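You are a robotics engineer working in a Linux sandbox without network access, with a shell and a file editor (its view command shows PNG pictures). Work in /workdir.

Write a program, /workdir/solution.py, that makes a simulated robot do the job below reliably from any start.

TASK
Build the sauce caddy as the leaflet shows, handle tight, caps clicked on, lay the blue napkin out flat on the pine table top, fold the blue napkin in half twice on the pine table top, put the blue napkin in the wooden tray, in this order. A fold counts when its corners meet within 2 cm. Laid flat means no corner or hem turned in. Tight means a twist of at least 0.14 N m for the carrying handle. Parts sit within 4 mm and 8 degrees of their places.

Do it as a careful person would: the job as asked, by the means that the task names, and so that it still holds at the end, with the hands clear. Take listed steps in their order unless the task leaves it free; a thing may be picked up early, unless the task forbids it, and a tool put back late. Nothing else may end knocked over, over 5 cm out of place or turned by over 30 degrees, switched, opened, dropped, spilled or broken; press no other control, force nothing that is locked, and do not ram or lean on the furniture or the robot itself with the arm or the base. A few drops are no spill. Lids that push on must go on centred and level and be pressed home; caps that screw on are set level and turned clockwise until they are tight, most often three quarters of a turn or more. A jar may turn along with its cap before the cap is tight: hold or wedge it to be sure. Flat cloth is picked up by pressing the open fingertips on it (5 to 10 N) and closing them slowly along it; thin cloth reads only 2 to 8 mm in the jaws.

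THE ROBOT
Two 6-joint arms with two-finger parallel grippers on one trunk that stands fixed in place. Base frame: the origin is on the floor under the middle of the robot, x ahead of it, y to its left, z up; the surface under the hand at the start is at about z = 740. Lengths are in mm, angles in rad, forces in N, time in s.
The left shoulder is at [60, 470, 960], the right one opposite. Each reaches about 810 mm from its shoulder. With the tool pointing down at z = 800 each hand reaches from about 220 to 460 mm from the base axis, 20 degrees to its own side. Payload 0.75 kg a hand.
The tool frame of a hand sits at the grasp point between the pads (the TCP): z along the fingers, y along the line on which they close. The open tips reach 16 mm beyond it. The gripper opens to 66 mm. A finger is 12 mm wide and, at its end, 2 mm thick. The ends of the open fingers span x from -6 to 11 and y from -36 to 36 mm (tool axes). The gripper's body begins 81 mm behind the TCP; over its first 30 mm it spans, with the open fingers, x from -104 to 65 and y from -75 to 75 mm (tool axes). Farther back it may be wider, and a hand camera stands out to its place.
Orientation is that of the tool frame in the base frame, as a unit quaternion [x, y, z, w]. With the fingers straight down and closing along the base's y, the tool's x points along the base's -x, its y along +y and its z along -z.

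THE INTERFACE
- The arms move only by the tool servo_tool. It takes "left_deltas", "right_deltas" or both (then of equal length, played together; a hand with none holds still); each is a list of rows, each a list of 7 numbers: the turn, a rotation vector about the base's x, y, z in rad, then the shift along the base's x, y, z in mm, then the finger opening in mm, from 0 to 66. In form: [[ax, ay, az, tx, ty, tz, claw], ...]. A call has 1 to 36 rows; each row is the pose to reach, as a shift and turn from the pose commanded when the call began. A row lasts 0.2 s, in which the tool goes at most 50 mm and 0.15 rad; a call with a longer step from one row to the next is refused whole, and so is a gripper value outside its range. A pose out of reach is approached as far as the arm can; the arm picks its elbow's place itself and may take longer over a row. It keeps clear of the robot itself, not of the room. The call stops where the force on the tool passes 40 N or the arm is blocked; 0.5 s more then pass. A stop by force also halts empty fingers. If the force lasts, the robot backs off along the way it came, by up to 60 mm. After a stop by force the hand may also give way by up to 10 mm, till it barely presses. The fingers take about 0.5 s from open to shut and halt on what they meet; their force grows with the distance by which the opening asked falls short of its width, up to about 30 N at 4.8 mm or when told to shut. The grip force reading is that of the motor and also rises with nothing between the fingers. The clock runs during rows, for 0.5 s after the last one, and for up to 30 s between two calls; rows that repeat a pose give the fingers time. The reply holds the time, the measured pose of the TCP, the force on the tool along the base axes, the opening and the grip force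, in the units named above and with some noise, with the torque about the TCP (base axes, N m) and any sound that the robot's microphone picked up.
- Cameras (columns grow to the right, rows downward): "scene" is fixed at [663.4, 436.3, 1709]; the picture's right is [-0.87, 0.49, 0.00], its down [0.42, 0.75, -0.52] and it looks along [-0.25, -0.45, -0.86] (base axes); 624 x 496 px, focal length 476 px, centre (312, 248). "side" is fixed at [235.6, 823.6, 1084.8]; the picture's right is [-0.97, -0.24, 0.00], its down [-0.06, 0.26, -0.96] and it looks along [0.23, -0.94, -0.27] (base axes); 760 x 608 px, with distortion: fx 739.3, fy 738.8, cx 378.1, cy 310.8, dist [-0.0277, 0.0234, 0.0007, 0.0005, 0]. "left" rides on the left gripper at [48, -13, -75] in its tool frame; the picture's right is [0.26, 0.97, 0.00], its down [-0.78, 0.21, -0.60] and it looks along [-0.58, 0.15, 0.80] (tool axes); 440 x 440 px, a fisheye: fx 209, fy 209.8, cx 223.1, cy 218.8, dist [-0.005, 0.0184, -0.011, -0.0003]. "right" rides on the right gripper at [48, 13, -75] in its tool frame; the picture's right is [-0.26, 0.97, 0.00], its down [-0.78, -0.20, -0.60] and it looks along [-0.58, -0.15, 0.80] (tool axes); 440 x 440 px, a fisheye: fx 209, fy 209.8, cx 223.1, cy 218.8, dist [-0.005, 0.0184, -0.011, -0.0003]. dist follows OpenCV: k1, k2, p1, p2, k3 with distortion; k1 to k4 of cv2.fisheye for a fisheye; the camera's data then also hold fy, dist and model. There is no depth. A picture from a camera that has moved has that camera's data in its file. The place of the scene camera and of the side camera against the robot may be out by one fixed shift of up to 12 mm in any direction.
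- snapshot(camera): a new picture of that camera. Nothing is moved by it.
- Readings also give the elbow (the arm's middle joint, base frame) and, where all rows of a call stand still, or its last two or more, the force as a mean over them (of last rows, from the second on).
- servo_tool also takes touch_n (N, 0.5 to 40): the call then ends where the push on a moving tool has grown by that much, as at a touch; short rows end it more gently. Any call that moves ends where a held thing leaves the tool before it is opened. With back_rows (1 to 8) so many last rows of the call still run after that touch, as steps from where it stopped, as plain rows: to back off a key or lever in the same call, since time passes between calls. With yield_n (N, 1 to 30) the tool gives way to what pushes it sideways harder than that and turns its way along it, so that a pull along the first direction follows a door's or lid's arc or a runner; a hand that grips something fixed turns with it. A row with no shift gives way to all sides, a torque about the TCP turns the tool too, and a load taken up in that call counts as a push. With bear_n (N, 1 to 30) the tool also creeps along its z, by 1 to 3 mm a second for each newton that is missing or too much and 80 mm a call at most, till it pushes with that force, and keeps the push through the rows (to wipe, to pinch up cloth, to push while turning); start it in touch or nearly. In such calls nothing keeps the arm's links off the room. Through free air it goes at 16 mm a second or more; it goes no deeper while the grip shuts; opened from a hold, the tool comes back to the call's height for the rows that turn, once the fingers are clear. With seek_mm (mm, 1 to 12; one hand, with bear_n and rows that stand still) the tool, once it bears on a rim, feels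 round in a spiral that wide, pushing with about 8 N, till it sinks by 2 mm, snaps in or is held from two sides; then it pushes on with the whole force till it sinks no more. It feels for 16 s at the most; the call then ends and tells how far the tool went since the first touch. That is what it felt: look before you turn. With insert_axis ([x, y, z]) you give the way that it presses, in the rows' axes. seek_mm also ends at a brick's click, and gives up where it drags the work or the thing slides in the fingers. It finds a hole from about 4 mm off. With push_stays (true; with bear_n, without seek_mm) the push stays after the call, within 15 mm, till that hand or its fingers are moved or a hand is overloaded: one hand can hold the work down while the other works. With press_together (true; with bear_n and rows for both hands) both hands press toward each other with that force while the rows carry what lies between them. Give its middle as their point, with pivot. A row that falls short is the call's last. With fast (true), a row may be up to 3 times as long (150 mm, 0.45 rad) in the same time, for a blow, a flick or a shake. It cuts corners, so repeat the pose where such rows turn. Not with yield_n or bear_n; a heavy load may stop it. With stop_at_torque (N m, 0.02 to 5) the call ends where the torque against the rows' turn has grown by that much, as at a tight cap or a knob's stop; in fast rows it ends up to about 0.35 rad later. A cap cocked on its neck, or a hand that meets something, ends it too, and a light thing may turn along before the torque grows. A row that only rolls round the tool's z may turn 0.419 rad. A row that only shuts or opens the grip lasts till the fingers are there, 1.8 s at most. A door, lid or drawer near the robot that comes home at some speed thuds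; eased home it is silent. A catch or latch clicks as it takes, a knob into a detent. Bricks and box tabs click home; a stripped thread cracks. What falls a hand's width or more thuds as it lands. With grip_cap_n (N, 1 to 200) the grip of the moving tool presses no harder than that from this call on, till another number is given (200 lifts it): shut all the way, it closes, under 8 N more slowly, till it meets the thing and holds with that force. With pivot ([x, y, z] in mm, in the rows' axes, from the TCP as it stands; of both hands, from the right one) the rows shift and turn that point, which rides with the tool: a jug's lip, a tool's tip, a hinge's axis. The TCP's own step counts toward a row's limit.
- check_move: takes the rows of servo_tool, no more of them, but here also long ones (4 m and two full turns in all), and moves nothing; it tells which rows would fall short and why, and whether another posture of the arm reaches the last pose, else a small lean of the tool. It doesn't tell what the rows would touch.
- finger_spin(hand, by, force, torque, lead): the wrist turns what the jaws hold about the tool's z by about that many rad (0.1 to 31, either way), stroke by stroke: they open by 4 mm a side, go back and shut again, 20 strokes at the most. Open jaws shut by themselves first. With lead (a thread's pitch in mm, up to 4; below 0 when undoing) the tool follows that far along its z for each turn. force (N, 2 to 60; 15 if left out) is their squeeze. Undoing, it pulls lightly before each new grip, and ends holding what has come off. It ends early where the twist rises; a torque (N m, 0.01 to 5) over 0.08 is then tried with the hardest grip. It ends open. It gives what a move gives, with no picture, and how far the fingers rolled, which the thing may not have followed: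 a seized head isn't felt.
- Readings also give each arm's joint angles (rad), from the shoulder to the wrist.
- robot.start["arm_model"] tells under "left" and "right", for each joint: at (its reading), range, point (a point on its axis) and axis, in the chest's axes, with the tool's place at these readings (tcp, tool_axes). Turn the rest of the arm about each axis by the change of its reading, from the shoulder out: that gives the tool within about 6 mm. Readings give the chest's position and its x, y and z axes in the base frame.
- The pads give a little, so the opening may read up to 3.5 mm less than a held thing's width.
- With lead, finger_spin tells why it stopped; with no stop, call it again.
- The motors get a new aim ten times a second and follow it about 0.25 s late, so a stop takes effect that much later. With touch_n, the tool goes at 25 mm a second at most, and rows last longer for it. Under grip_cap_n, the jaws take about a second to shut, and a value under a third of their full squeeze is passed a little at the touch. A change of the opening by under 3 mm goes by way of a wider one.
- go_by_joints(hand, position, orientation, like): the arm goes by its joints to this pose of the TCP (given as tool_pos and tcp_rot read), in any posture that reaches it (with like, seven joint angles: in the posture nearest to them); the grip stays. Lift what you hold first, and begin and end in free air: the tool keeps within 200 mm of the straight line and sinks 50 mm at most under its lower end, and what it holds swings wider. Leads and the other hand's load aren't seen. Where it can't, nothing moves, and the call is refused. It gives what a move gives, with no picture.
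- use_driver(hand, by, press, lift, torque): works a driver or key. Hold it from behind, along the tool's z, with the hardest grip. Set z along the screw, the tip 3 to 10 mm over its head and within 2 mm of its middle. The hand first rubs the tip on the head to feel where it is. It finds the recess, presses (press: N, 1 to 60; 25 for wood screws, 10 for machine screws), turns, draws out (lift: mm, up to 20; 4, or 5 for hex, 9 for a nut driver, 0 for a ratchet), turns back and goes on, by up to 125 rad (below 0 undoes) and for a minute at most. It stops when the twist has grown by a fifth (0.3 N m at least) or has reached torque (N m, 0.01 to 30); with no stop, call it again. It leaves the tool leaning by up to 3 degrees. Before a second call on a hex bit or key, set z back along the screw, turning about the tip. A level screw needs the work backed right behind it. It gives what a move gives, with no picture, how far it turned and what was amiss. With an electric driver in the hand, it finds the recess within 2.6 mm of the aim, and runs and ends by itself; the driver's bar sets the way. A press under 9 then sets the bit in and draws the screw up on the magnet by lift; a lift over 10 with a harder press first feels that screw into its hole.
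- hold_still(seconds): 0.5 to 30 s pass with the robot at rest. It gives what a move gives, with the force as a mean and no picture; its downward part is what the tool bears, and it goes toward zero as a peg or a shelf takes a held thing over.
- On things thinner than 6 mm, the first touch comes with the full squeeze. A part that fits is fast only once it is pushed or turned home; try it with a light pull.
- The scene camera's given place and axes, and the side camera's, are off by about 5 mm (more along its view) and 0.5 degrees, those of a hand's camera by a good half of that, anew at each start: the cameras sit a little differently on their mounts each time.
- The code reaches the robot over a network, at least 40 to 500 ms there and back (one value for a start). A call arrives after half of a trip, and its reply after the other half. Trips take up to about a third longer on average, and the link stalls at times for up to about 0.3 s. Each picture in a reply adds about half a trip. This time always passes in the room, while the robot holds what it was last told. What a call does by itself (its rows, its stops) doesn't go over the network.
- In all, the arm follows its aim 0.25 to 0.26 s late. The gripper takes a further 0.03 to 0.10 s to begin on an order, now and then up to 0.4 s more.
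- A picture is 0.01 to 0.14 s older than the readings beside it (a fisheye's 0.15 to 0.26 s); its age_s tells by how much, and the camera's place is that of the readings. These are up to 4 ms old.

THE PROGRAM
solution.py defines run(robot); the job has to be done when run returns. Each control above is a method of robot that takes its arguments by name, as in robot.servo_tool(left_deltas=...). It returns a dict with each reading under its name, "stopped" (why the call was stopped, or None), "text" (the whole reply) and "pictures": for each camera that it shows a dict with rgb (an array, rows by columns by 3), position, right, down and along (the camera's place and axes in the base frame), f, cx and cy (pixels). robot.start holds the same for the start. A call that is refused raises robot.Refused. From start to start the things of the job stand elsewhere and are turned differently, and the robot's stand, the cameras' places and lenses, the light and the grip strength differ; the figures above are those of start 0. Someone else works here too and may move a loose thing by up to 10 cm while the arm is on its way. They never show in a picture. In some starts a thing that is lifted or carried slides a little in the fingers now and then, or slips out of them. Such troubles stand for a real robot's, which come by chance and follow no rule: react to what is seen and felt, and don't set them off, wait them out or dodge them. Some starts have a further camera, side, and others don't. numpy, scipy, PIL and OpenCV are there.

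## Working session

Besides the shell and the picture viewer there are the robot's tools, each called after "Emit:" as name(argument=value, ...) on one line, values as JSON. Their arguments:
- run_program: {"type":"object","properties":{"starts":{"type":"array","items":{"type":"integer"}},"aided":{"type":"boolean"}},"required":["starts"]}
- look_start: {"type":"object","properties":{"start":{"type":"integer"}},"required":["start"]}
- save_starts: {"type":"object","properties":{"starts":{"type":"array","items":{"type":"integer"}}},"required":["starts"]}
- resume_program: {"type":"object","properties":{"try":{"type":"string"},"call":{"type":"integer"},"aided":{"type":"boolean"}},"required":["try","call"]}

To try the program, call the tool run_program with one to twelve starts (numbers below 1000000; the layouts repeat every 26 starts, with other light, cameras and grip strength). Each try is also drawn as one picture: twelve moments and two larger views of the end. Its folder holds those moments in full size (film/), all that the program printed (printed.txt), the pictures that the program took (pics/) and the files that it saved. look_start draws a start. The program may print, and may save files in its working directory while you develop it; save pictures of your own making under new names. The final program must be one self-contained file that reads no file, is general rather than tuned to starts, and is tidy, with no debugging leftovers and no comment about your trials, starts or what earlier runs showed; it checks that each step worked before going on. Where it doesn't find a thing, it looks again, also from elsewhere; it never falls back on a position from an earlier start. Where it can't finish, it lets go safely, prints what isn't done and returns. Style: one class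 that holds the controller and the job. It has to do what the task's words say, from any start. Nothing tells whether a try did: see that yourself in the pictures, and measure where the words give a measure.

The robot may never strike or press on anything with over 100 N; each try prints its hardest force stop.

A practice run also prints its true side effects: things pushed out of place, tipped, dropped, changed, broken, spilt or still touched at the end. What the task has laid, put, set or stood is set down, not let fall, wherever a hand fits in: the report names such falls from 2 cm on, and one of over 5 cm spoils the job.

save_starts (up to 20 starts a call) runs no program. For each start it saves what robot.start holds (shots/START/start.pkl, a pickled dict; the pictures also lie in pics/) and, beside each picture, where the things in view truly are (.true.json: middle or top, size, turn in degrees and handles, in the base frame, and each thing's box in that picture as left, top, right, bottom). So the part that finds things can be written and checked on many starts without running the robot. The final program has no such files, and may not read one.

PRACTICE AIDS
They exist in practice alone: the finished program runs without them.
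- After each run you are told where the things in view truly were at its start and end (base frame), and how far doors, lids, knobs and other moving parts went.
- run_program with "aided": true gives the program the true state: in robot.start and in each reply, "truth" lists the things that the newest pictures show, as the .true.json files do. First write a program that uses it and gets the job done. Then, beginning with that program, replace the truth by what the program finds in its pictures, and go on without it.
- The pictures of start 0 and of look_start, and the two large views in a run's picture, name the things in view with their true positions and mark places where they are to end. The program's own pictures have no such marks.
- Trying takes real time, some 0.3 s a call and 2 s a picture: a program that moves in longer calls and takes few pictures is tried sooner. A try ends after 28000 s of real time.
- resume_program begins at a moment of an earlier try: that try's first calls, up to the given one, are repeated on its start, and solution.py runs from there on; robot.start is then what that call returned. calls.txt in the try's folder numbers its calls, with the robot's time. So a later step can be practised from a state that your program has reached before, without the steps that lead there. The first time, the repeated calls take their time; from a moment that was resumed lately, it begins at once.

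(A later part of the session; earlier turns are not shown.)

Emit:
run_program(starts=[98,88,79,80,81,83,85,87,89,93,101,103])

```text
start 98: the program ran to its end; ended at 529 s after 235 calls; force stops 1, the hardest at 49 N; side effects: none; picture: runs/098_start98/film.png
truly, at the start (base frame, mm): sauce caddy middle [339.0, 420.0, 760.0], turned -105.0 degrees; red squeeze bottle middle [486.0, 490.0, 787.0], turned -92.0 degrees; yellow squeeze bottle middle [332.0, 267.0, 787.0], turned 39.0 degrees; green squeeze bottle middle [320.0, 561.0, 787.0], turned 34.0 degrees; salt shaker middle [678.0, -213.0, 778.0], turned -81.0 degrees; carrying handle middle [686.0, 12.0, 811.0], turned 149.0 degrees; red nozzle cap middle [548.0, 367.0, 756.0], turned 171.0 degrees; yellow nozzle cap middle [501.0, 174.0, 756.0], turned -64.0 degrees; green nozzle cap middle [583.0, 263.0, 756.0], turned 128.0 degrees; blue napkin middle [383.0, 47.0, 770.0], its own corners [[385.0, 62.0, 741.0], [402.0, -56.0, 750.0], [362.0, 97.0, 783.0], [408.0, 145.0, 741.0]], 15% lying open; tray top [420.0, -124.0, 745.0], turned -78.0 degrees; wooden tray middle [420.0, -124.0, 751.0], turned -78.0 degrees; leaflet middle [732.0, 272.0, 873.0], turned -90.0 degrees
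truly, at the end (base frame, mm): sauce caddy middle [447.0, 651.0, 760.0], turned -113.0 degrees; red squeeze bottle middle [489.0, 663.0, 794.0], turned -180.0 degrees; yellow squeeze bottle middle [466.0, 605.0, 795.0], turned -179.0 degrees; green squeeze bottle middle [428.0, 698.0, 795.0], turned -45.0 degrees; salt shaker middle [695.0, -194.0, 763.0], turned -163.0 degrees; carrying handle middle [447.0, 651.0, 839.0], turned 152.0 degrees; red nozzle cap middle [548.0, 367.0, 756.0], turned 171.0 degrees; yellow nozzle cap middle [501.0, 174.0, 756.0], turned -64.0 degrees; green nozzle cap middle [583.0, 263.0, 756.0], turned 128.0 degrees; blue napkin middle [383.0, 47.0, 770.0], its own corners [[385.0, 62.0, 741.0], [402.0, -56.0, 750.0], [362.0, 97.0, 783.0], [408.0, 145.0, 741.0]], 15% lying open; pine table top top [540.0, 100.0, 740.0], turned 90.0 degrees; tray top [420.0, -124.0, 745.0], turned -78.0 degrees
Trouble: no hand can get at the salt.
Trouble: no hand can get at the salt.
Trouble: not fitted: salt.
Not done: build the sauce caddy; lay the napkin flat; fold it in half; fold it in half again; put it in the tray.

start 88: the program ran to its end; ended at 1984 s after 952 calls; force stops 0; side effects: none; picture: runs/098_start88/film.png
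truly, at the start (base frame, mm): sauce caddy middle [329.0, 269.0, 760.0], turned 88.0 degrees; red squeeze bottle middle [378.0, 121.0, 787.0], turned 38.0 degrees; yellow squeeze bottle middle [534.0, 43.0, 787.0], turned 65.0 degrees; green squeeze bottle middle [658.0, 307.0, 787.0], turned -63.0 degrees; salt shaker middle [520.0, -180.0, 778.0], turned 136.0 degrees; carrying handle middle [414.0, -179.0, 811.0], turned 32.0 degrees; red nozzle cap middle [482.0, 410.0, 756.0], turned -103.0 degrees; yellow nozzle cap middle [447.0, 205.0, 756.0], turned 116.0 degrees; green nozzle cap middle [535.0, -76.0, 756.0], turned -82.0 degrees; blue napkin middle [373.0, -81.0, 765.0], its own corners [[344.0, -55.0, 741.0], [366.0, -160.0, 743.0], [315.0, -66.0, 754.0], [367.0, 33.0, 741.0]], 21% lying open; pine table top top [540.0, -50.0, 740.0], turned 90.0 degrees; tray top [575.0, -419.0, 745.0], turned -48.0 degrees; leaflet middle [705.0, 43.0, 873.0], turned -94.0 degrees
truly, at the end (base frame, mm): sauce caddy middle [354.0, 489.0, 760.0], turned 83.0 degrees; red squeeze bottle middle [314.0, 458.0, 795.0], turned 113.0 degrees; yellow squeeze bottle middle [322.0, 529.0, 795.0], turned 62.0 degrees; green squeeze bottle middle [385.0, 448.0, 795.0], turned 115.0 degrees; salt shaker middle [394.0, 520.0, 786.0], turned 72.0 degrees; carrying handle middle [354.0, 489.0, 839.0], turned 76.0 degrees; red nozzle cap middle [314.0, 458.0, 848.0], turned -80.0 degrees; yellow nozzle cap middle [322.0, 529.0, 848.0], turned 102.0 degrees; green nozzle cap middle [385.0, 448.0, 848.0], turned 98.0 degrees; blue napkin middle [576.0, -418.0, 748.0], its own corners [[574.0, -319.0, 752.0], [581.0, -319.0, 746.0], [571.0, -325.0, 761.0], [577.0, -322.0, 757.0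]], 26% lying open; pine table top top [540.0, -50.0, 740.0], turned 90.0 degrees; tray top [575.0, -419.0, 745.0], turned -48.0 degrees
All done.

start 79: the program ran to its end; ended at 531 s after 259 calls; force stops 1, the hardest at 44 N; side effects: none; picture: runs/098_start79/film.png
truly, at the start (base frame, mm): sauce caddy middle [386.0, 11.0, 760.0], turned -73.0 degrees; red squeeze bottle middle [558.0, -99.0, 787.0], turned 172.0 degrees; yellow squeeze bottle middle [595.0, 195.0, 787.0], turned -64.0 degrees; green squeeze bottle middle [623.0, -55.0, 787.0], turned -3.0 degrees; salt shaker middle [707.0, -372.0, 778.0], turned 85.0 degrees; carrying handle middle [342.0, -283.0, 811.0], turned -174.0 degrees; red nozzle cap middle [577.0, 119.0, 756.0], turned -17.0 degrees; yellow nozzle cap middle [445.0, 231.0, 756.0], turned 87.0 degrees; green nozzle cap middle [301.0, -149.0, 756.0], turned 174.0 degrees; blue napkin middle [463.0, -177.0, 760.0], its own corners [[438.0, -135.0, 741.0], [445.0, -255.0, 741.0], [529.0, -243.0, 742.0], [494.0, -63.0, 743.0]], 27% lying open; pine table top top [590.0, -200.0, 740.0], turned 90.0 degrees; tray top [406.0, -464.0, 745.0], turned -87.0 degrees; wooden tray middle [406.0, -464.0, 751.0], turned -87.0 degrees
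truly, at the end (base frame, mm): sauce caddy middle [371.0, 26.0, 760.0], turned -73.0 degrees; red squeeze bottle middle [558.0, -99.0, 787.0], turned 172.0 degrees; yellow squeeze bottle middle [595.0, 195.0, 787.0], turned -64.0 degrees; green squeeze bottle middle [623.0, -55.0, 787.0], turned -3.0 degrees; salt shaker middle [707.0, -372.0, 778.0], turned 85.0 degrees; carrying handle middle [556.0, 353.0, 754.0], turned 71.0 degrees; red nozzle cap middle [577.0, 119.0, 756.0], turned -17.0 degrees; yellow nozzle cap middle [445.0, 231.0, 756.0], turned 87.0 degrees; green nozzle cap middle [301.0, -149.0, 756.0], turned 174.0 degrees; blue napkin middle [463.0, -177.0, 760.0], its own corners [[438.0, -135.0, 741.0], [445.0, -255.0, 741.0], [529.0, -243.0, 742.0], [494.0, -63.0, 743.0]], 27% lying open; pine table top top [590.0, -200.0, 740.0], turned 90.0 degrees; tray top [428.0, -465.0, 745.0], turned -107.0 degrees; wooden tray middle [428.0, -465.0, 751.0], turned -107.0 degrees
Trouble: no hand can get at the handle.
Trouble: no hand can get at the handle.
Trouble: not fitted: handle.
Not done: build the sauce caddy; lay the napkin flat; fold it in half; fold it in half again; put it in the tray.

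start 80: the program ran to its end; ended at 1000 s after 482 calls; force stops 0; side effects: none; picture: runs/098_start80/film.png
truly, at the start (base frame, mm): sauce caddy middle [417.0, 157.0, 760.0], turned -75.0 degrees; red squeeze bottle middle [571.0, 2.0, 787.0], turned 68.0 degrees; yellow squeeze bottle middle [408.0, 345.0, 787.0], turned 76.0 degrees; green squeeze bottle middle [280.0, 23.0, 787.0], turned -103.0 degrees; salt shaker middle [532.0, -321.0, 778.0], turned 21.0 degrees; carrying handle middle [475.0, 19.0, 811.0], turned -177.0 degrees; red nozzle cap middle [266.0, 206.0, 756.0], turned 91.0 degrees; yellow nozzle cap middle [491.0, 374.0, 756.0], turned -178.0 degrees; green nozzle cap middle [579.0, 181.0, 756.0], turned 177.0 degrees; blue napkin middle [418.0, -34.0, 762.0], its own corners [[391.0, -5.0, 741.0], [390.0, -108.0, 742.0], [446.0, -30.0, 777.0], [385.0, 53.0, 741.0]], 20% lying open; pine table top top [540.0, -100.0, 740.0], turned 90.0 degrees; tray top [471.0, -492.0, 745.0], turned 88.0 degrees; wooden tray middle [471.0, -492.0, 751.0], turned 88.0 degrees; leaflet middle [746.0, -103.0, 873.0], turned -88.0 degrees
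truly, at the end (base frame, mm): sauce caddy middle [332.0, 468.0, 760.0], turned -78.0 degrees; red squeeze bottle middle [358.0, 510.0, 795.0], turned -18.0 degrees; yellow squeeze bottle middle [374.0, 441.0, 795.0], turned -120.0 degrees; green squeeze bottle middle [288.0, 495.0, 795.0], turned -63.0 degrees; salt shaker middle [306.0, 425.0, 786.0], turned -154.0 degrees; carrying handle middle [332.0, 468.0, 839.0], turned 172.0 degrees; red nozzle cap middle [358.0, 510.0, 848.0], turned 106.0 degrees; yellow nozzle cap middle [374.0, 441.0, 848.0], turned -21.0 degrees; green nozzle cap middle [288.0, 495.0, 848.0], turned 180.0 degrees; blue napkin middle [480.0, -480.0, 747.0], its own corners [[428.0, -394.0, 751.0], [431.0, -395.0, 749.0], [434.0, -399.0, 765.0], [426.0, -399.0, 756.0]], 27% lying open; pine table top top [540.0, -100.0, 740.0], turned 90.0 degrees; tray top [465.0, -484.0, 745.0], turned 89.0 degrees; wooden tray middle [465.0, -484.0, 751.0], turned 89.0 degrees
All done.

start 81: the program ran to its end; ended at 1289 s after 552 calls; force stops 0; side effects: none; picture: runs/098_start81/film.png
truly, at the start (base frame, mm): sauce caddy middle [422.0, 313.0, 760.0], turned 151.0 degrees; red squeeze bottle middle [557.0, -1.0, 787.0], turned 1.0 degrees; yellow squeeze bottle middle [569.0, 372.0, 787.0], turned 51.0 degrees; green squeeze bottle middle [494.0, 92.0, 787.0], turned -132.0 degrees; salt shaker middle [708.0, -366.0, 778.0], turned -156.0 degrees; carrying handle middle [529.0, -193.0, 811.0], turned -126.0 degrees; red nozzle cap middle [380.0, 93.0, 756.0], turned 81.0 degrees; yellow nozzle cap middle [623.0, -78.0, 756.0], turned -27.0 degrees; green nozzle cap middle [415.0, 39.0, 756.0], turned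 168.0 degrees; blue napkin middle [456.0, -154.0, 760.0], its own corners [[439.0, -113.0, 741.0], [407.0, -227.0, 743.0], [497.0, -74.0, 770.0], [514.0, -61.0, 741.0]], 21% lying open; pine table top top [590.0, -100.0, 740.0], turned 90.0 degrees; tray top [409.0, -366.0, 745.0], turned -95.0 degrees
truly, at the end (base frame, mm): sauce caddy middle [391.0, 449.0, 760.0], turned 152.0 degrees; red squeeze bottle middle [405.0, 400.0, 795.0], turned 153.0 degrees; yellow squeeze bottle middle [341.0, 433.0, 795.0], turned 72.0 degrees; green squeeze bottle middle [439.0, 464.0, 795.0], turned 119.0 degrees; salt shaker middle [377.0, 498.0, 786.0], turned -169.0 degrees; carrying handle middle [391.0, 449.0, 839.0], turned -58.0 degrees; red nozzle cap middle [405.0, 400.0, 848.0], turned -120.0 degrees; yellow nozzle cap middle [341.0, 433.0, 848.0], turned 81.0 degrees; green nozzle cap middle [439.0, 464.0, 848.0], turned 67.0 degrees; blue napkin middle [410.0, -367.0, 748.0], its own corners [[484.0, -301.0, 756.0], [479.0, -291.0, 749.0], [479.0, -309.0, 747.0], [481.0, -308.0, 746.0]], 27% lying open; pine table top top [590.0, -100.0, 740.0], turned 90.0 degrees; tray top [409.0, -366.0, 745.0], turned -95.0 degrees; wooden tray middle [409.0, -366.0, 751.0], turned -95.0 degrees
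All done.

start 83: the program ran to its end; ended at 1972 s after 912 calls; force stops 1, the hardest at 40 N; side effects: none; picture: runs/098_start83/film.png
truly, at the start (base frame, mm): sauce caddy middle [414.0, 178.0, 760.0], turned 87.0 degrees; red squeeze bottle middle [284.0, 174.0, 787.0], turned 86.0 degrees; yellow squeeze bottle middle [620.0, 332.0, 787.0], turned 36.0 degrees; green squeeze bottle middle [420.0, 355.0, 787.0], turned -117.0 degrees; salt shaker middle [559.0, -157.0, 778.0], turned -142.0 degrees; carrying handle middle [511.0, -81.0, 811.0], turned -44.0 degrees; red nozzle cap middle [563.0, 141.0, 756.0], turned -122.0 degrees; yellow nozzle cap middle [553.0, 259.0, 756.0], turned 80.0 degrees; green nozzle cap middle [492.0, 336.0, 756.0], turned 131.0 degrees; blue napkin middle [454.0, -26.0, 763.0], its own corners [[427.0, -1.0, 748.0], [432.0, -114.0, 742.0], [406.0, -41.0, 791.0], [463.0, 78.0, 741.0]], 20% lying open; pine table top top [540.0, -50.0, 740.0], turned 90.0 degrees; tray top [548.0, -399.0, 745.0], turned 69.0 degrees; wooden tray middle [548.0, -399.0, 751.0], turned 69.0 degrees; leaflet middle [736.0, 10.0, 873.0], turned -88.0 degrees
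truly, at the end (base frame, mm): sauce caddy middle [352.0, 498.0, 760.0], turned 87.0 degrees; red squeeze bottle middle [313.0, 464.0, 795.0], turned -176.0 degrees; yellow squeeze bottle middle [318.0, 536.0, 795.0], turned 8.0 degrees; green squeeze bottle middle [385.0, 460.0, 795.0], turned 35.0 degrees; salt shaker middle [391.0, 532.0, 786.0], turned 171.0 degrees; carrying handle middle [352.0, 498.0, 839.0], turned 0.0 degrees; red nozzle cap middle [313.0, 464.0, 848.0], turned -58.0 degrees; yellow nozzle cap middle [318.0, 536.0, 848.0], turned 58.0 degrees; green nozzle cap middle [385.0, 460.0, 848.0], turned -95.0 degrees; blue napkin middle [549.0, -419.0, 749.0], its own corners [[491.0, -332.0, 750.0], [492.0, -341.0, 753.0], [499.0, -338.0, 746.0], [488.0, -349.0, 746.0]], 26% lying open; pine table top top [540.0, -50.0, 740.0], turned 90.0 degrees; tray top [548.0, -399.0, 745.0], turned 69.0 degrees
All done.

start 85: the program ran to its end; ended at 1258 s after 560 calls; force stops 0; side effects: none; picture: runs/098_start85/film.png
truly, at the start (base frame, mm): sauce caddy middle [416.0, 333.0, 760.0], turned 137.0 degrees; red squeeze bottle middle [416.0, 43.0, 787.0], turned -87.0 degrees; yellow squeeze bottle middle [578.0, -65.0, 787.0], turned -80.0 degrees; green squeeze bottle middle [323.0, 43.0, 787.0], turned -55.0 degrees; salt shaker middle [682.0, -517.0, 778.0], turned -93.0 degrees; carrying handle middle [649.0, -326.0, 811.0], turned 35.0 degrees; red nozzle cap middle [594.0, 40.0, 756.0], turned 161.0 degrees; yellow nozzle cap middle [357.0, -39.0, 756.0], turned 171.0 degrees; green nozzle cap middle [488.0, 160.0, 756.0], turned -55.0 degrees; blue napkin middle [470.0, -106.0, 759.0], its own corners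 [[441.0, -81.0, 741.0], [450.0, -189.0, 742.0], [422.0, -67.0, 763.0], [438.0, -17.0, 741.0]], 19% lying open; pine table top top [590.0, -100.0, 740.0], turned 90.0 degrees; tray top [466.0, -341.0, 745.0], turned -83.0 degrees; wooden tray middle [466.0, -341.0, 751.0], turned -83.0 degrees; leaflet middle [820.0, -40.0, 873.0], turned -88.0 degrees
truly, at the end (base frame, mm): sauce caddy middle [390.0, 449.0, 760.0], turned 136.0 degrees; red squeeze bottle middle [390.0, 399.0, 795.0], turned 56.0 degrees; yellow squeeze bottle middle [338.0, 447.0, 795.0], turned -10.0 degrees; green squeeze bottle middle [440.0, 451.0, 795.0], turned -165.0 degrees; salt shaker middle [389.0, 501.0, 786.0], turned -32.0 degrees; carrying handle middle [390.0, 449.0, 839.0], turned 143.0 degrees; red nozzle cap middle [390.0, 399.0, 848.0], turned -68.0 degrees; yellow nozzle cap middle [338.0, 447.0, 848.0], turned -136.0 degrees; green nozzle cap middle [440.0, 451.0, 848.0], turned 175.0 degrees; blue napkin middle [453.0, -343.0, 749.0], its own corners [[494.0, -253.0, 746.0], [496.0, -252.0, 748.0], [495.0, -255.0, 755.0], [498.0, -268.0, 759.0]], 26% lying open; pine table top top [590.0, -100.0, 740.0], turned 90.0 degrees; tray top [467.0, -342.0, 745.0], turned -84.0 degrees; wooden tray middle [467.0, -342.0, 751.0], turned -84.0 degrees
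All done.

start 87: the program ran to its end; ended at 1830 s after 813 calls; force stops 0; side effects: none; picture: runs/098_start87/film.png
truly, at the start (base frame, mm): sauce caddy middle [368.0, 109.0, 760.0], turned 120.0 degrees; red squeeze bottle middle [550.0, 12.0, 787.0], turned -71.0 degrees; yellow squeeze bottle middle [578.0, 387.0, 787.0], turned 155.0 degrees; green squeeze bottle middle [670.0, 312.0, 787.0], turned 102.0 degrees; salt shaker middle [495.0, -235.0, 778.0], turned -54.0 degrees; carrying handle middle [596.0, -282.0, 811.0], turned -98.0 degrees; red nozzle cap middle [510.0, 248.0, 756.0], turned 17.0 degrees; yellow nozzle cap middle [531.0, 135.0, 756.0], turned -147.0 degrees; green nozzle cap middle [383.0, 300.0, 756.0], turned 137.0 degrees; blue napkin middle [476.0, -124.0, 762.0], its own corners [[441.0, -105.0, 741.0], [472.0, -211.0, 742.0], [426.0, -122.0, 771.0], [462.0, -31.0, 741.0]], 20% lying open; pine table top top [590.0, -100.0, 740.0], turned 90.0 degrees; tray top [449.0, -498.0, 745.0], turned -87.0 degrees
truly, at the end (base frame, mm): sauce caddy middle [413.0, 447.0, 760.0], turned 117.0 degrees; red squeeze bottle middle [395.0, 399.0, 795.0], turned 61.0 degrees; yellow squeeze bottle middle [365.0, 463.0, 795.0], turned 150.0 degrees; green squeeze bottle middle [460.0, 432.0, 795.0], turned -99.0 degrees; salt shaker middle [429.0, 496.0, 786.0], turned -71.0 degrees; carrying handle middle [413.0, 447.0, 839.0], turned -44.0 degrees; red nozzle cap middle [395.0, 399.0, 848.0], turned 108.0 degrees; yellow nozzle cap middle [365.0, 463.0, 848.0], turned -126.0 degrees; green nozzle cap middle [460.0, 432.0, 848.0], turned -172.0 degrees; blue napkin middle [435.0, -495.0, 749.0],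 its own corners [[485.0, -412.0, 751.0], [488.0, -410.0, 747.0], [490.0, -409.0, 746.0], [482.0, -422.0, 762.0]], 25% lying open; pine table top top [590.0, -100.0, 740.0], turned 90.0 degrees; tray top [449.0, -498.0, 745.0], turned -87.0 degrees; wooden tray middle [449.0, -498.0, 751.0], turned -87.0 degrees
All done.

start 89: the program ran to its end; ended at 1455 s after 668 calls; force stops 1, the hardest at 40 N; side effects: none; picture: runs/098_start89/film.png
truly, at the start (base frame, mm): sauce caddy middle [378.0, 71.0, 760.0], turned 1.0 degrees; red squeeze bottle middle [545.0, 250.0, 787.0], turned 95.0 degrees; yellow squeeze bottle middle [495.0, 365.0, 787.0], turned 167.0 degrees; green squeeze bottle middle [521.0, 52.0, 787.0], turned -62.0 degrees; salt shaker middle [605.0, -282.0, 778.0], turned -14.0 degrees; carrying handle middle [645.0, -218.0, 811.0], turned 158.0 degrees; red nozzle cap middle [589.0, 31.0, 756.0], turned 16.0 degrees; yellow nozzle cap middle [574.0, 339.0, 756.0], turned 34.0 degrees; green nozzle cap middle [424.0, 309.0, 756.0], turned -134.0 degrees; blue napkin middle [507.0, -166.0, 760.0], its own corners [[476.0, -137.0, 746.0], [478.0, -247.0, 743.0], [489.0, -150.0, 796.0], [500.0, -73.0, 741.0]], 21% lying open; pine table top top [590.0, -100.0, 740.0], turned 90.0 degrees; tray top [378.0, -429.0, 745.0], turned -90.0 degrees; wooden tray middle [378.0, -429.0, 751.0], turned -90.0 degrees
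truly, at the end (base frame, mm): sauce caddy middle [383.0, 456.0, 760.0], turned -9.0 degrees; red squeeze bottle middle [352.0, 498.0, 795.0], turned 65.0 degrees; yellow squeeze bottle middle [425.0, 486.0, 795.0], turned 48.0 degrees; green squeeze bottle middle [341.0, 427.0, 795.0], turned 20.0 degrees; salt shaker middle [414.0, 416.0, 786.0], turned 174.0 degrees; carrying handle middle [383.0, 456.0, 839.0], turned -178.0 degrees; red nozzle cap middle [352.0, 498.0, 848.0], turned -15.0 degrees; yellow nozzle cap middle [425.0, 486.0, 848.0], turned -87.0 degrees; green nozzle cap middle [341.0, 427.0, 848.0], turned -40.0 degrees; blue napkin middle [384.0, -440.0, 749.0], its own corners [[468.0, -383.0, 746.0], [454.0, -386.0, 757.0], [457.0, -374.0, 753.0], [468.0, -385.0, 751.0]], 26% lying open; pine table top top [590.0, -100.0, 740.0], turned 90.0 degrees; tray top [382.0, -427.0, 745.0], turned -90.0 degrees; wooden tray middle [382.0, -427.0, 751.0], turned -90.0 degrees
All done.

start 93: the program ran to its end; ended at 1785 s after 778 calls; force stops 0; side effects: none; picture: runs/098_start93/film.png
truly, at the start (base frame, mm): sauce caddy middle [383.0, 394.0, 760.0], turned 91.0 degrees; red squeeze bottle middle [456.0, 217.0, 787.0], turned 29.0 degrees; yellow squeeze bottle middle [317.0, 252.0, 787.0], turned -55.0 degrees; green squeeze bottle middle [571.0, 471.0, 787.0], turned 123.0 degrees; salt shaker middle [515.0, 30.0, 778.0], turned -176.0 degrees; carrying handle middle [367.0, -52.0, 811.0], turned -44.0 degrees; red nozzle cap middle [565.0, 277.0, 756.0], turned 153.0 degrees; yellow nozzle cap middle [416.0, 509.0, 756.0], turned 88.0 degrees; green nozzle cap middle [588.0, 122.0, 756.0], turned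 -109.0 degrees; blue napkin middle [477.0, 109.0, 762.0], its own corners [[452.0, 130.0, 741.0], [447.0, 16.0, 743.0], [451.0, 89.0, 787.0], [524.0, 218.0, 741.0]], 22% lying open; pine table top top [540.0, 50.0, 740.0], turned 90.0 degrees; tray top [405.0, -315.0, 745.0], turned 49.0 degrees; wooden tray middle [405.0, -315.0, 751.0], turned 49.0 degrees
truly, at the end (base frame, mm): sauce caddy middle [388.0, 400.0, 760.0], turned 86.0 degrees; red squeeze bottle middle [349.0, 367.0, 795.0], turned 105.0 degrees; yellow squeeze bottle middle [353.0, 438.0, 795.0], turned -63.0 degrees; green squeeze bottle middle [422.0, 362.0, 795.0], turned -109.0 degrees; salt shaker middle [426.0, 434.0, 786.0], turned 118.0 degrees; carrying handle middle [388.0, 400.0, 839.0], turned -3.0 degrees; red nozzle cap middle [349.0, 367.0, 848.0], turned -146.0 degrees; yellow nozzle cap middle [353.0, 438.0, 848.0], turned 106.0 degrees; green nozzle cap middle [422.0, 362.0, 848.0], turned 56.0 degrees; blue napkin middle [411.0, -309.0, 748.0], its own corners [[409.0, -206.0, 752.0], [415.0, -211.0, 745.0], [413.0, -217.0, 754.0], [395.0, -217.0, 749.0]], 27% lying open; pine table top top [540.0, 50.0, 740.0], turned 90.0 degrees; tray top [405.0, -315.0, 745.0], turned 49.0 degrees; wooden tray middle [405.0, -315.0, 751.0], turned 49.0 degrees
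All done.

start 101: the program ran to its end; ended at 1076 s after 525 calls; force stops 0; side effects: none; picture: runs/098_start101/film.png
truly, at the start (base frame, mm): sauce caddy middle [380.0, 206.0, 760.0], turned 80.0 degrees; red squeeze bottle middle [603.0, 260.0, 787.0], turned 83.0 degrees; yellow squeeze bottle middle [603.0, 471.0, 787.0], turned 20.0 degrees; green squeeze bottle middle [639.0, 47.0, 787.0], turned 168.0 degrees; salt shaker middle [583.0, -181.0, 778.0], turned 166.0 degrees; carrying handle middle [558.0, -63.0, 811.0], turned -144.0 degrees; red nozzle cap middle [514.0, 250.0, 756.0], turned -19.0 degrees; yellow nozzle cap middle [522.0, 185.0, 756.0], turned -25.0 degrees; green nozzle cap middle [573.0, 374.0, 756.0], turned 77.0 degrees; blue napkin middle [449.0, 5.0, 765.0], its own corners [[428.0, 31.0, 743.0], [430.0, -77.0, 743.0], [414.0, -26.0, 785.0], [458.0, 117.0, 741.0]], 20% lying open; pine table top top [590.0, 0.0, 740.0], turned 90.0 degrees; tray top [450.0, -473.0, 745.0], turned 173.0 degrees
truly, at the end (base frame, mm): sauce caddy middle [390.0, 477.0, 760.0], turned 75.0 degrees; red squeeze bottle middle [344.0, 452.0, 795.0], turned 134.0 degrees; yellow squeeze bottle middle [363.0, 521.0, 795.0], turned -31.0 degrees; green squeeze bottle middle [414.0, 433.0, 795.0], turned -41.0 degrees; salt shaker middle [435.0, 503.0, 786.0], turned 80.0 degrees; carrying handle middle [390.0, 477.0, 839.0], turned -113.0 degrees; red nozzle cap middle [344.0, 452.0, 848.0], turned 38.0 degrees; yellow nozzle cap middle [363.0, 521.0, 848.0], turned -13.0 degrees; green nozzle cap middle [414.0, 433.0, 848.0], turned -160.0 degrees; blue napkin middle [440.0, -488.0, 748.0], its own corners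 [[374.0, -419.0, 762.0], [364.0, -424.0, 746.0], [368.0, -429.0, 748.0], [368.0, -425.0, 754.0]], 25% lying open; pine table top top [590.0, 0.0, 740.0], turned 90.0 degrees; tray top [448.0, -472.0, 745.0], turned 173.0 degrees; wooden tray middle [448.0, -472.0, 751.0], turned 173.0 degrees
All done.

start 103: the program ran to its end; ended at 1358 s after 635 calls; force stops 0; side effects: none; picture: runs/098_start103/film.png
truly, at the start (base frame, mm): sauce caddy middle [371.0, 106.0, 760.0], turned 35.0 degrees; red squeeze bottle middle [365.0, 259.0, 787.0], turned 150.0 degrees; yellow squeeze bottle middle [622.0, -46.0, 787.0], turned 141.0 degrees; green squeeze bottle middle [575.0, 273.0, 787.0], turned 39.0 degrees; salt shaker middle [512.0, -233.0, 778.0], turned -18.0 degrees; carrying handle middle [603.0, -161.0, 811.0], turned -158.0 degrees; red nozzle cap middle [411.0, 355.0, 756.0], turned -95.0 degrees; yellow nozzle cap middle [521.0, 66.0, 756.0], turned -174.0 degrees; green nozzle cap middle [390.0, -37.0, 756.0], turned 31.0 degrees; blue napkin middle [459.0, -74.0, 763.0], its own corners [[427.0, -45.0, 743.0], [421.0, -161.0, 743.0], [435.0, -83.0, 786.0], [474.0, 25.0, 741.0]], 20% lying open; pine table top top [590.0, -100.0, 740.0], turned 90.0 degrees; tray top [463.0, -465.0, 745.0], turned -117.0 degrees; wooden tray middle [463.0, -465.0, 751.0], turned -117.0 degrees
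truly, at the end (base frame, mm): sauce caddy middle [384.0, 476.0, 760.0], turned 34.0 degrees; red squeeze bottle middle [333.0, 487.0, 795.0], turned 173.0 degrees; yellow squeeze bottle middle [392.0, 526.0, 795.0], turned 162.0 degrees; green squeeze bottle middle [372.0, 427.0, 795.0], turned 128.0 degrees; salt shaker middle [433.0, 465.0, 786.0], turned -131.0 degrees; carrying handle middle [384.0, 476.0, 839.0], turned -114.0 degrees; red nozzle cap middle [333.0, 487.0, 848.0], turned -73.0 degrees; yellow nozzle cap middle [392.0, 526.0, 848.0], turned 161.0 degrees; green nozzle cap middle [372.0, 427.0, 848.0], turned 156.0 degrees; blue napkin middle [471.0, -462.0, 748.0], its own corners [[443.0, -375.0, 763.0], [440.0, -369.0, 751.0], [439.0, -369.0, 752.0], [436.0, -374.0, 751.0]], 26% lying open; pine table top top [590.0, -100.0, 740.0], turned 90.0 degrees; tray top [463.0, -465.0, 745.0], turned -117.0 degrees; wooden tray middle [463.0, -465.0, 751.0], turned -117.0 degrees
Trouble: the left arm does not get to where it is sent.
All done.
```

```bash
cd /workdir/runs; for s in 98 88 79 80 81 83 85 87 89 93 101 103; do echo -n "$s "; tail -1 098_start$s/log.txt; done; cut -c1-170 098_start79/log.txt | head -230
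```

```text
98 235 t529 END real 542 cpu 35
88 952 t1984 END real 3277 cpu 67
79 259 t531 END real 536 cpu 40
80 482 t1000 END real 1694 cpu 42
81 552 t1289 END real 1991 cpu 46
83 912 t1972 END real 3113 cpu 64
85 560 t1258 END real 1920 cpu 43
87 813 t1830 END real 3089 cpu 54
89 668 t1455 END real 2349 cpu 48
93 778 t1785 END real 3048 cpu 53
101 525 t1076 END real 1826 cpu 46
103 635 t1358 END real 2186 cpu 48
27 t38 > look_at ([320.0, -8.0, 754.0],([199.2, 39.2, 890.0],[170.5, 30.6, 930.0],[141.8, 21.9, 990.0],[222.3, -37.4, 890.0],[193.5, -46.0, 930.0],[164.8, -54.7, 990.0]))
30 t64 = look_at (right) gaps 40.3 66.1
30 t64 > fit (handle,screw_on)
30 t64 > route (handle)
30 t64 = route (right,0.60,[330.1, 125.1, 740.0]) gaps 40.3 66.1
30 t64 > pick (right,handle,0.60)
32 t71   measure handle [ 341.8 -283.2  740. ] d [ 0.5 -0.7  0. ] axis [-0.  0.] share 0.89 
33 t73   settle 1 [-1.3  0.6  0. ] [0.2 0.1 0.1]
34 t73   measure handle [ 341.3 -282.6  740. ] d [-0.5  0.6  0. ] axis [-0.  0.] share 0.78 
35 t74   settle 1 [ 0.5 -0.2  0.1] [-0.   0.  -0.1]
38 t78   measure handle [ 343.9 -285.3  794.1] d [0.2 0.2 1.5] axis [-0.7  0.4] share 0.91 
38 t78 = pick True gaps 40.3 28.8
38 t78 > set_down (right,[330.1, 125.1, 740.0])
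40 t84   measure handle [330.4 130.1 772.7] d [3.  4.7 0.2] axis [-1.3 -2.2] share 0.75 
41 t86   settle 1 [ 1.4 -0.7 -0.7] [ 0.1  0.  -0.3]
41 t86 > lower (right,[330.1, 125.1, 740.0])
42 t87 = lower 0.97 gaps 40.3 28.8
44 t91 > route (handle)
44 t91 = route (left,0.00,None) gaps 40.3 50.6
44 t91 > pick (left,handle,0.00)
47 t103   measure handle [332.9 124.9 740. ] d [ 2.8 -0.3  0. ] axis [ 0. -0.] share 0.74 
48 t105   settle 1 [ 0.6 -0.4  0.3] [ 0.1 -0.1 -0.2]
49 t105   measure handle [333.  124.7 740. ] d [ 0.1 -0.2  0. ] axis [ 0. -0.] share 0.73 
50 t107   settle 1 [ 0.6  0.2 -0.2] [0.2 0.2 0.1]
53 t110   measure handle [330.6 126.  791.5] d [ 0.3 -1.1  2.1] axis [0.5 0. ] share 0.80 
53 t110 = pick True gaps 28.9 50.6
55 t115   measure handle [385.5  10.9 817.6] d [-1.1 -1.3  1.3] axis [0.4 1. ] share 0.80 
55 t115   measure caddy [385.2  12.6 740. ] d [0.1 1.1 0. ] axis [-0. -0.] share 0.97 
60 t121   settle 5 [ 1.1 -1.2  1.7] [-0.4 -0.3  0.1]
61 t121   measure handle [387.8  12.1 793.6] d [0.2 0.  0.7] axis [-0.4  0.6] share 0.82 
61 t121   measure caddy [385.1  12.9 740. ] d [-0.1  0.3  0. ] axis [-0. -0.] share 0.95 
65 t126   settle 4 [0.5 0.1 2. ] [ 0.  -0.1  0.4]
65 t126 > lower (left,[385.1, 12.9, 771.0])
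66 t128   < servo_tool {'touch_n': 9} STOP ["stopped in row 3 (left hand): the force on the tool changed by as much as was asked; the commanded pose now lies on the row's
67 t130   < servo_tool {'touch_n': 9} STOP ["stopped in row 5 (left hand): the force on the tool changed by as much as was asked; the commanded pose now lies on the row's
67 t130 = lower 11.93 gaps 28.9 50.6
69 t133   measure handle [387.4  16.3 808.1] d [0.9 2.2 1.1] axis [ 0.2 -1. ] share 0.81 
69 t133   measure caddy [385.6  12.7 740. ] d [ 0.4 -0.3  0. ] axis [-0. -0.] share 0.94 
70 t134   settle 1 [ 0.  -0.3  0.2] [-0.1  0.5  0.1]
71 t134   measure handle [385.9  14.3 792.6] d [0.7 0.6 1. ] axis [ 0.5 -0.1] share 0.80 
71 t134   measure caddy [385.5  12.7 740. ] d [-0.1  0.   0. ] axis [-0. -0.] share 0.95 
77 t142   settle 6 [0.6 0.3 4.7] [-0.1 -0.3  0. ]
77 t142 > lower (left,[385.5, 12.7, 771.0])
78 t143   < servo_tool {'touch_n': 9} STOP ["stopped in row 4 (left hand): the force on the tool changed by as much as was asked; the commanded pose now lies on the row's
79 t145   < servo_tool {'touch_n': 9} STOP ["stopped in row 4 (left hand): the force on the tool changed by as much as was asked; the commanded pose now lies on the row's
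79 t145 = lower 10.40 gaps 28.9 50.6
80 t153   < servo_tool {'bear_n': 4, 'seek_mm': 5}  ['the left tool went since the first touch: [-11.4, -6.4, -0.8]']
80 t153   press (4, 8) {'seek_mm': 5} moved [-11.6  -6.3  -0.7] F [-1.2, 1.8, 0.8] gap 28.9 load-seat [-8.9 -7.6 12.7]
82 t159   measure handle [377.7  24.  809.1] d [-6.9  8.7  3. ] axis [ 3.3 -3.9] share 0.58 
82 t159   measure caddy [384.8  12.1 740. ] d [-0.7 -0.6  0. ] axis [-0. -0.] share 0.92 
83 t161   settle 1 [ 1.5  0.3 -0.6] [0.1 0.4 0.4]
84 t161   measure handle [377.4  19.6 791.4] d [-7.6  6.4  0.2] axis [ 3.7 -3. ] share 0.75 
84 t161   measure caddy [384.6  12.6 740. ] d [-0.3  0.4  0. ] axis [-0. -0.] share 0.96 
85 t162   settle 1 [-0.8 -0.   0.4] [ 0.1 -0.1  0.1]
85 t162 > lower (left,[384.6, 12.6, 771.0])
86 t164   < servo_tool {'touch_n': 9} STOP ["stopped in row 4 (left hand): the force on the tool changed by as much as was asked; the commanded pose now lies on the row's
86 t164 = lower 12.50 gaps 28.8 50.6
87 t181   < servo_tool {'bear_n': 4, 'seek_mm': 5} STOP ['the left tool went since the first touch: [14.4, 11.5, -13.2]', 'stopped in row 8 (left hand): it sank and bears
87 t181   press (4, 8) {'seek_mm': 5} moved [ 14.4  11.4 -13.1] F [2.5, -3.6, 6.0] gap 28.8 load-seat [14.6  8.9  2.4]
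88 t183   press (14, 6) {} moved [ 1.4 -2.1 -0.3] F [2.1, -2.7, 11.9] gap 28.8 load-seat [17.9  4.4  2.2]
90 t191   press (1, 6) {} moved [-3.2  2.9  0.1] F [-2.8, 3.6, 1.8] gap 28.8 load-seat [28.4  3.6  2.9]
92 t192   measure caddy [385.7  12.7 740. ] d [1.2 0.2 0. ] axis [-0. -0.] share 0.61 
96 t208   settle 2 [ 0.   0.4 -0.3] [ 0.2 -0.1  0.2]
98 t212   press (14, 6) {} moved [ 4.9 -3.3 -2.2] F [2.3, -3.4, 12.9] gap 24.4 load-seat 
100 t222   < servo_tool {'bear_n': 14, 'stop_at_torque': 0.24} STOP ['stopped in row 11 (left hand): the held thing left the tool']
104 t230   press (1, 6) {} moved [ 0.2 -0.3  0.2] F [-1.7, 2.6, 1.4] gap 0.0 load-seat 
106 t231   measure caddy [383.2  12.  740. ] d [-2.5 -0.7  0. ] axis [-0. -0.] share 0.16 
106 t231   measure caddy [366.1  25.  740. ] d [0.3 2.3 0. ] axis [-0. -0.] share 0.23 
110 t247   settle 2 [ 0.9  0.2 -2.9] [-0.2  0.2  0.3]
113 t252 > locate (handle)
116 t258 > look_at ([355.6, -634.4, 740.0],arr)
118 t260 = look_at (right) gaps 13.9 65.7
118 t260 > examine ((right),handle,130)
118 t260   measure handle [ 380.8 -581.9  752. ] d [ 1.5 -9.6  0. ] axis [56.1 11.8] share 0.55 
118 t260   measure handle [ 519.7 -563.2  752. ] d [-0.4 -9.3  0. ] axis [-57.2  -3.2] share 0.60 
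118 t260 = examine 0.52 gaps 13.9 65.7
118 t260 > look_at ([438.5, -567.8, 754.0],arr)
120 t267 = look_at (right) gaps 13.9 65.7
120 t267 > examine ((right,right),handle,60)
120 t267   measure handle [ 443.7 -580.9  752. ] d [ 0.5 -2.3 -0. ] axis [-57.    5.5] share 0.44 
120 t267   measure handle [ 302.7 -572.3  752. ] d [ 0.9 -5.1  0. ] axis [57.2 -2.7] share 0.44 
120 t267 = examine 0.39 gaps 13.9 65.7
120 t267 > way_up (handle)
120 t267 = way_up (right,0.95,[430.1, -674.9, 740.0]) gaps 13.9 65.7
120 t267 > pick (right,handle,0.95)
122 t273   measure handle [ 301.  -571.7  752. ] d [-1.6  0.6  0. ] axis [57.2 -2.7] share 0.30 
123 t275 = pick False gaps 13.9 65.7
123 t275 > locate (handle)
126 t278 > look_at ([355.6, -635.9, 740.0],arr)
128 t280 = look_at (right) gaps 13.9 65.7
128 t280 > examine ((right),handle,130)
128 t280 = examine 0.49 gaps 13.9 65.7
128 t280 > look_at ([438.1, -582.1, 821.4],arr)
130 t286 = look_at (right) gaps 13.9 65.7
130 t286 > examine ((right,right),handle,60)
130 t286   measure handle [ 443.4 -581.2  752. ] d [-0.1 -3.   0. ] axis [-56.9   6.9] share 0.46 
130 t286   measure handle [ 301.3 -566.8  752. ] d [-0.9 -2.7 -0. ] axis [57. -6.] share 0.39 
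130 t286 = examine 0.41 gaps 13.9 65.7
130 t286 > way_up (handle)
130 t286 = way_up (right,0.85,[455.1, -499.9, 740.0]) gaps 13.9 65.7
130 t286 > pick (right,handle,0.85)
133 t299   measure handle [ 443.2 -582.6  752. ] d [-0.2 -1.4 -0. ] axis [-56.8   7.5] share 0.37 
134 t301   settle 1 [1.2 1.4 0.9] [ 0.4 -0.2  0.4]
135 t301   measure handle [ 443.5 -585.4  752. ] d [ 0.3 -2.8 -0. ] axis [-56.7   8. ] share 0.32 
138 t305   < servo_tool {} STOP ['stopped in row 3 (right hand): the force on the tool passed its limit at 44 N (the readings are from after the stop)']
138 t305   settle 3 [ 4.8 -2.1  6.2] [-0.  -1.5 -0.7]
143 t312 = pick False gaps 13.9 65.9
143 t312 > locate (handle)
146 t320 > look_at ([307.6, 165.1, 740.0],arr)
148 t325 = look_at (left) gaps 65.9 65.9
148 t325 > examine ((left),handle,130)
148 t325 = examine 0.45 gaps 65.9 65.9
148 t325 > look_at ([334.0, 55.1, 821.4],arr)
150 t329 = look_at (left) gaps 65.9 65.9
150 t329 > examine ((left,left),handle,60)
150 t329   measure handle [314.8  57.  752. ] d [-0.7 -1.1  0. ] axis [-18.6 -54.2] share 0.68 
150 t329   measure handle [267.1 -78.9 752. ] d [-2.2 -2.7 -0. ] axis [19. 54.] share 0.32 
150 t329 = examine 0.57 gaps 65.9 65.9
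150 t329 > way_up (handle)
150 t329 = way_up (left,1.25,[505.1, 375.1, 740.0]) gaps 65.9 65.9
150 t329 > pick (left,handle,1.25)
152 t335   measure handle [315.6  56.2 752. ] d [ 0.8 -0.8 -0. ] axis [-18.8 -54.1] share 0.66 
153 t336   settle 1 [-0.   0.9 -0.1] [ 0.5  0.2 -0. ]
154 t336   measure handle [314.5  56.2 752. ] d [-1.2  0.   0. ] axis [-18.4 -54.2] share 0.62 
158 t342   settle 4 [-2.9 -1.5  1. ] [-0.1  0.1 -0.4]
161 t345   measure handle [318.   67.5 799.6] d [-0.7 -1.4  3.5] axis [-17.2 -54.6] share 0.48 
161 t345 = pick True gaps 6.6 65.9
161 t345 > set_down (left,[505.1, 375.1, 740.0])
162 t350   < servo_tool {}  ["left hand out of reach, approached as far as the arm can: row 20 (row 20: the arm can't take that pose from this posture; short by 27.0 mm a
164 t354   measure handle [502.2 374.  779.5] d [-1.6  0.1 -0.8] axis [-0.4  0.1] share 0.34 
165 t355   settle 1 [-0.6 -0.5  0. ] [-0.2 -0.2 -0.1]
165 t355 > lower (left,[505.1, 375.1, 740.0])
167 t358 = lower 4.97 gaps 6.6 65.9
169 t363 > locate (handle)
172 t367 > look_at ([499.6, -214.4, 740.0],arr)
174 t371 = look_at (right) gaps 57.1 65.9
174 t371 > examine ((right),handle,130)
174 t371 = examine 0.33 gaps 57.1 65.9
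174 t371 > look_at ([420.2, -136.6, 821.4],arr)
176 t376 = look_at (right) gaps 57.1 65.9
176 t376 > examine ((right,right),handle,60)
176 t376   measure handle [ 474.8 -140.5  752. ] d [-0.6  0.7 -0. ] axis [-15.7  55.1] share 0.31 
176 t376   measure handle [443.   2. 752.] d [6.9 6.8 0. ] axis [ 13.3 -55.7] share 0.27 
176 t376 = examine 0.34 gaps 57.1 65.9
203 t418 > look_at ([379.6, -571.4, 740.0],arr)
206 t426 = look_at (right) gaps 40.0 66.0
206 t426 > examine ((right),handle,130)
206 t426   measure handle [ 381.4 -577.7  752. ] d [-0.4 -3.3  0. ] axis [57.  -6.1] share 0.55 
206 t426   measure handle [ 520.6 -598.8  752. ] d [-1.9 -5.   0. ] axis [-56.4   9.9] share 0.42 
206 t426 = examine 0.54 gaps 40.0 66.0
206 t426 > look_at ([462.3, -586.4, 754.0],arr)
208 t432 = look_at (right) gaps 40.0 66.0
208 t432 > examine ((right,right),handle,60)
208 t432   measure handle [ 542.8 -470.6  752. ] d [-0.5  0.1 -0. ] axis [-14.8 -55.3] share 0.49 
208 t432   measure handle [ 507.9 -604.9  752. ] d [ 2.5  2.7 -0. ] axis [13.9 55.6] share 0.38 
208 t432 = examine 0.42 gaps 40.0 66.0
208 t432 > way_up (handle)
208 t432 = way_up (right,1.15,[430.1, -749.9, 740.0]) gaps 40.0 66.0
208 t432 > pick (right,handle,1.15)
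211 t444   measure handle [ 545.7 -469.3  752. ] d [ 2.9  1.3 -0. ] axis [-16.1 -55. ] share 0.42 
212 t446   settle 1 [-0.1  0.8  0.9] [0.4 0.4 0. ]
213 t446   measure handle [ 544.9 -468.9  752. ] d [-0.8  0.4 -0. ] axis [-15.6 -55.1] share 0.39 
214 t447   settle 1 [-0.2  0.2  2. ] [ 0.1 -0.2 -0.2]
219 t455 = pick False gaps 40.0 66.1
219 t455 > locate (handle)
222 t459 > look_at ([508.6, -208.4, 740.0],arr)
224 t464 = look_at (right) gaps 40.0 66.1
224 t464 > examine ((right),handle,130)
224 t464 = examine 0.31 gaps 40.0 66.1
224 t464 > look_at ([434.4, -121.1, 821.4],arr)
226 t467 = look_at (right) gaps 40.0 66.1
226 t467 > examine ((right,right),handle,60)
226 t467   measure handle [341.8 -97.  752. ] d [-4.3  4.5  0. ] axis [43.8 36.9] share 0.33 
226 t467   measure handle [449.8  -0.2 752. ] d [-0.3  4.7  0. ] axis [-42.3 -38.6] share 0.40 
226 t467 = examine 0.33 gaps 40.0 66.1
253 t506 > look_at ([370.6, -569.9, 740.0],arr)
256 t514 = look_at (right) gaps 40.3 65.9
256 t514 > examine ((right),handle,130)
256 t514   measure handle [ 341.4 -404.5  752. ] d [ 0.5 -0.1  0. ] axis [-18.3 -54.3] share 0.56 
256 t514   measure handle [ 297.6 -534.9  752. ] d [1.1 4.4 0. ] axis [17.9 54.4] share 0.63 
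256 t514 = examine 0.49 gaps 40.3 65.9
256 t514 > look_at ([323.0, -457.6, 754.0],arr)
258 t522 = look_at (right) gaps 40.3 65.9
258 t522 > examine ((right,right),handle,60)
258 t522   measure handle [ 338.9 -404.7  752. ] d [-0.5 -0.8  0. ] axis [-17.1 -54.7] share 0.43 
258 t522   measure handle [ 297.4 -537.2  752. ] d [0.5 2.2 0. ] axis [17.2 54.6] share 0.42 
258 t522 = examine 0.41 gaps 40.3 65.9
258 t522 > way_up (handle)
258 t522 > free_hands ()
258 t522 > give_up_hold ()
259 t531 > fit (handle,screw_on)
259 t531 > way_up (handle)
259 t531 > free_hands ()
259 t531 > give_up_hold ()
259 t531 > free_hands ()
259 t531 > give_up_hold ()
259 t531 > free_hands ()
259 t531 > give_up_hold ()
259 t531 END real 536 cpu 40
```

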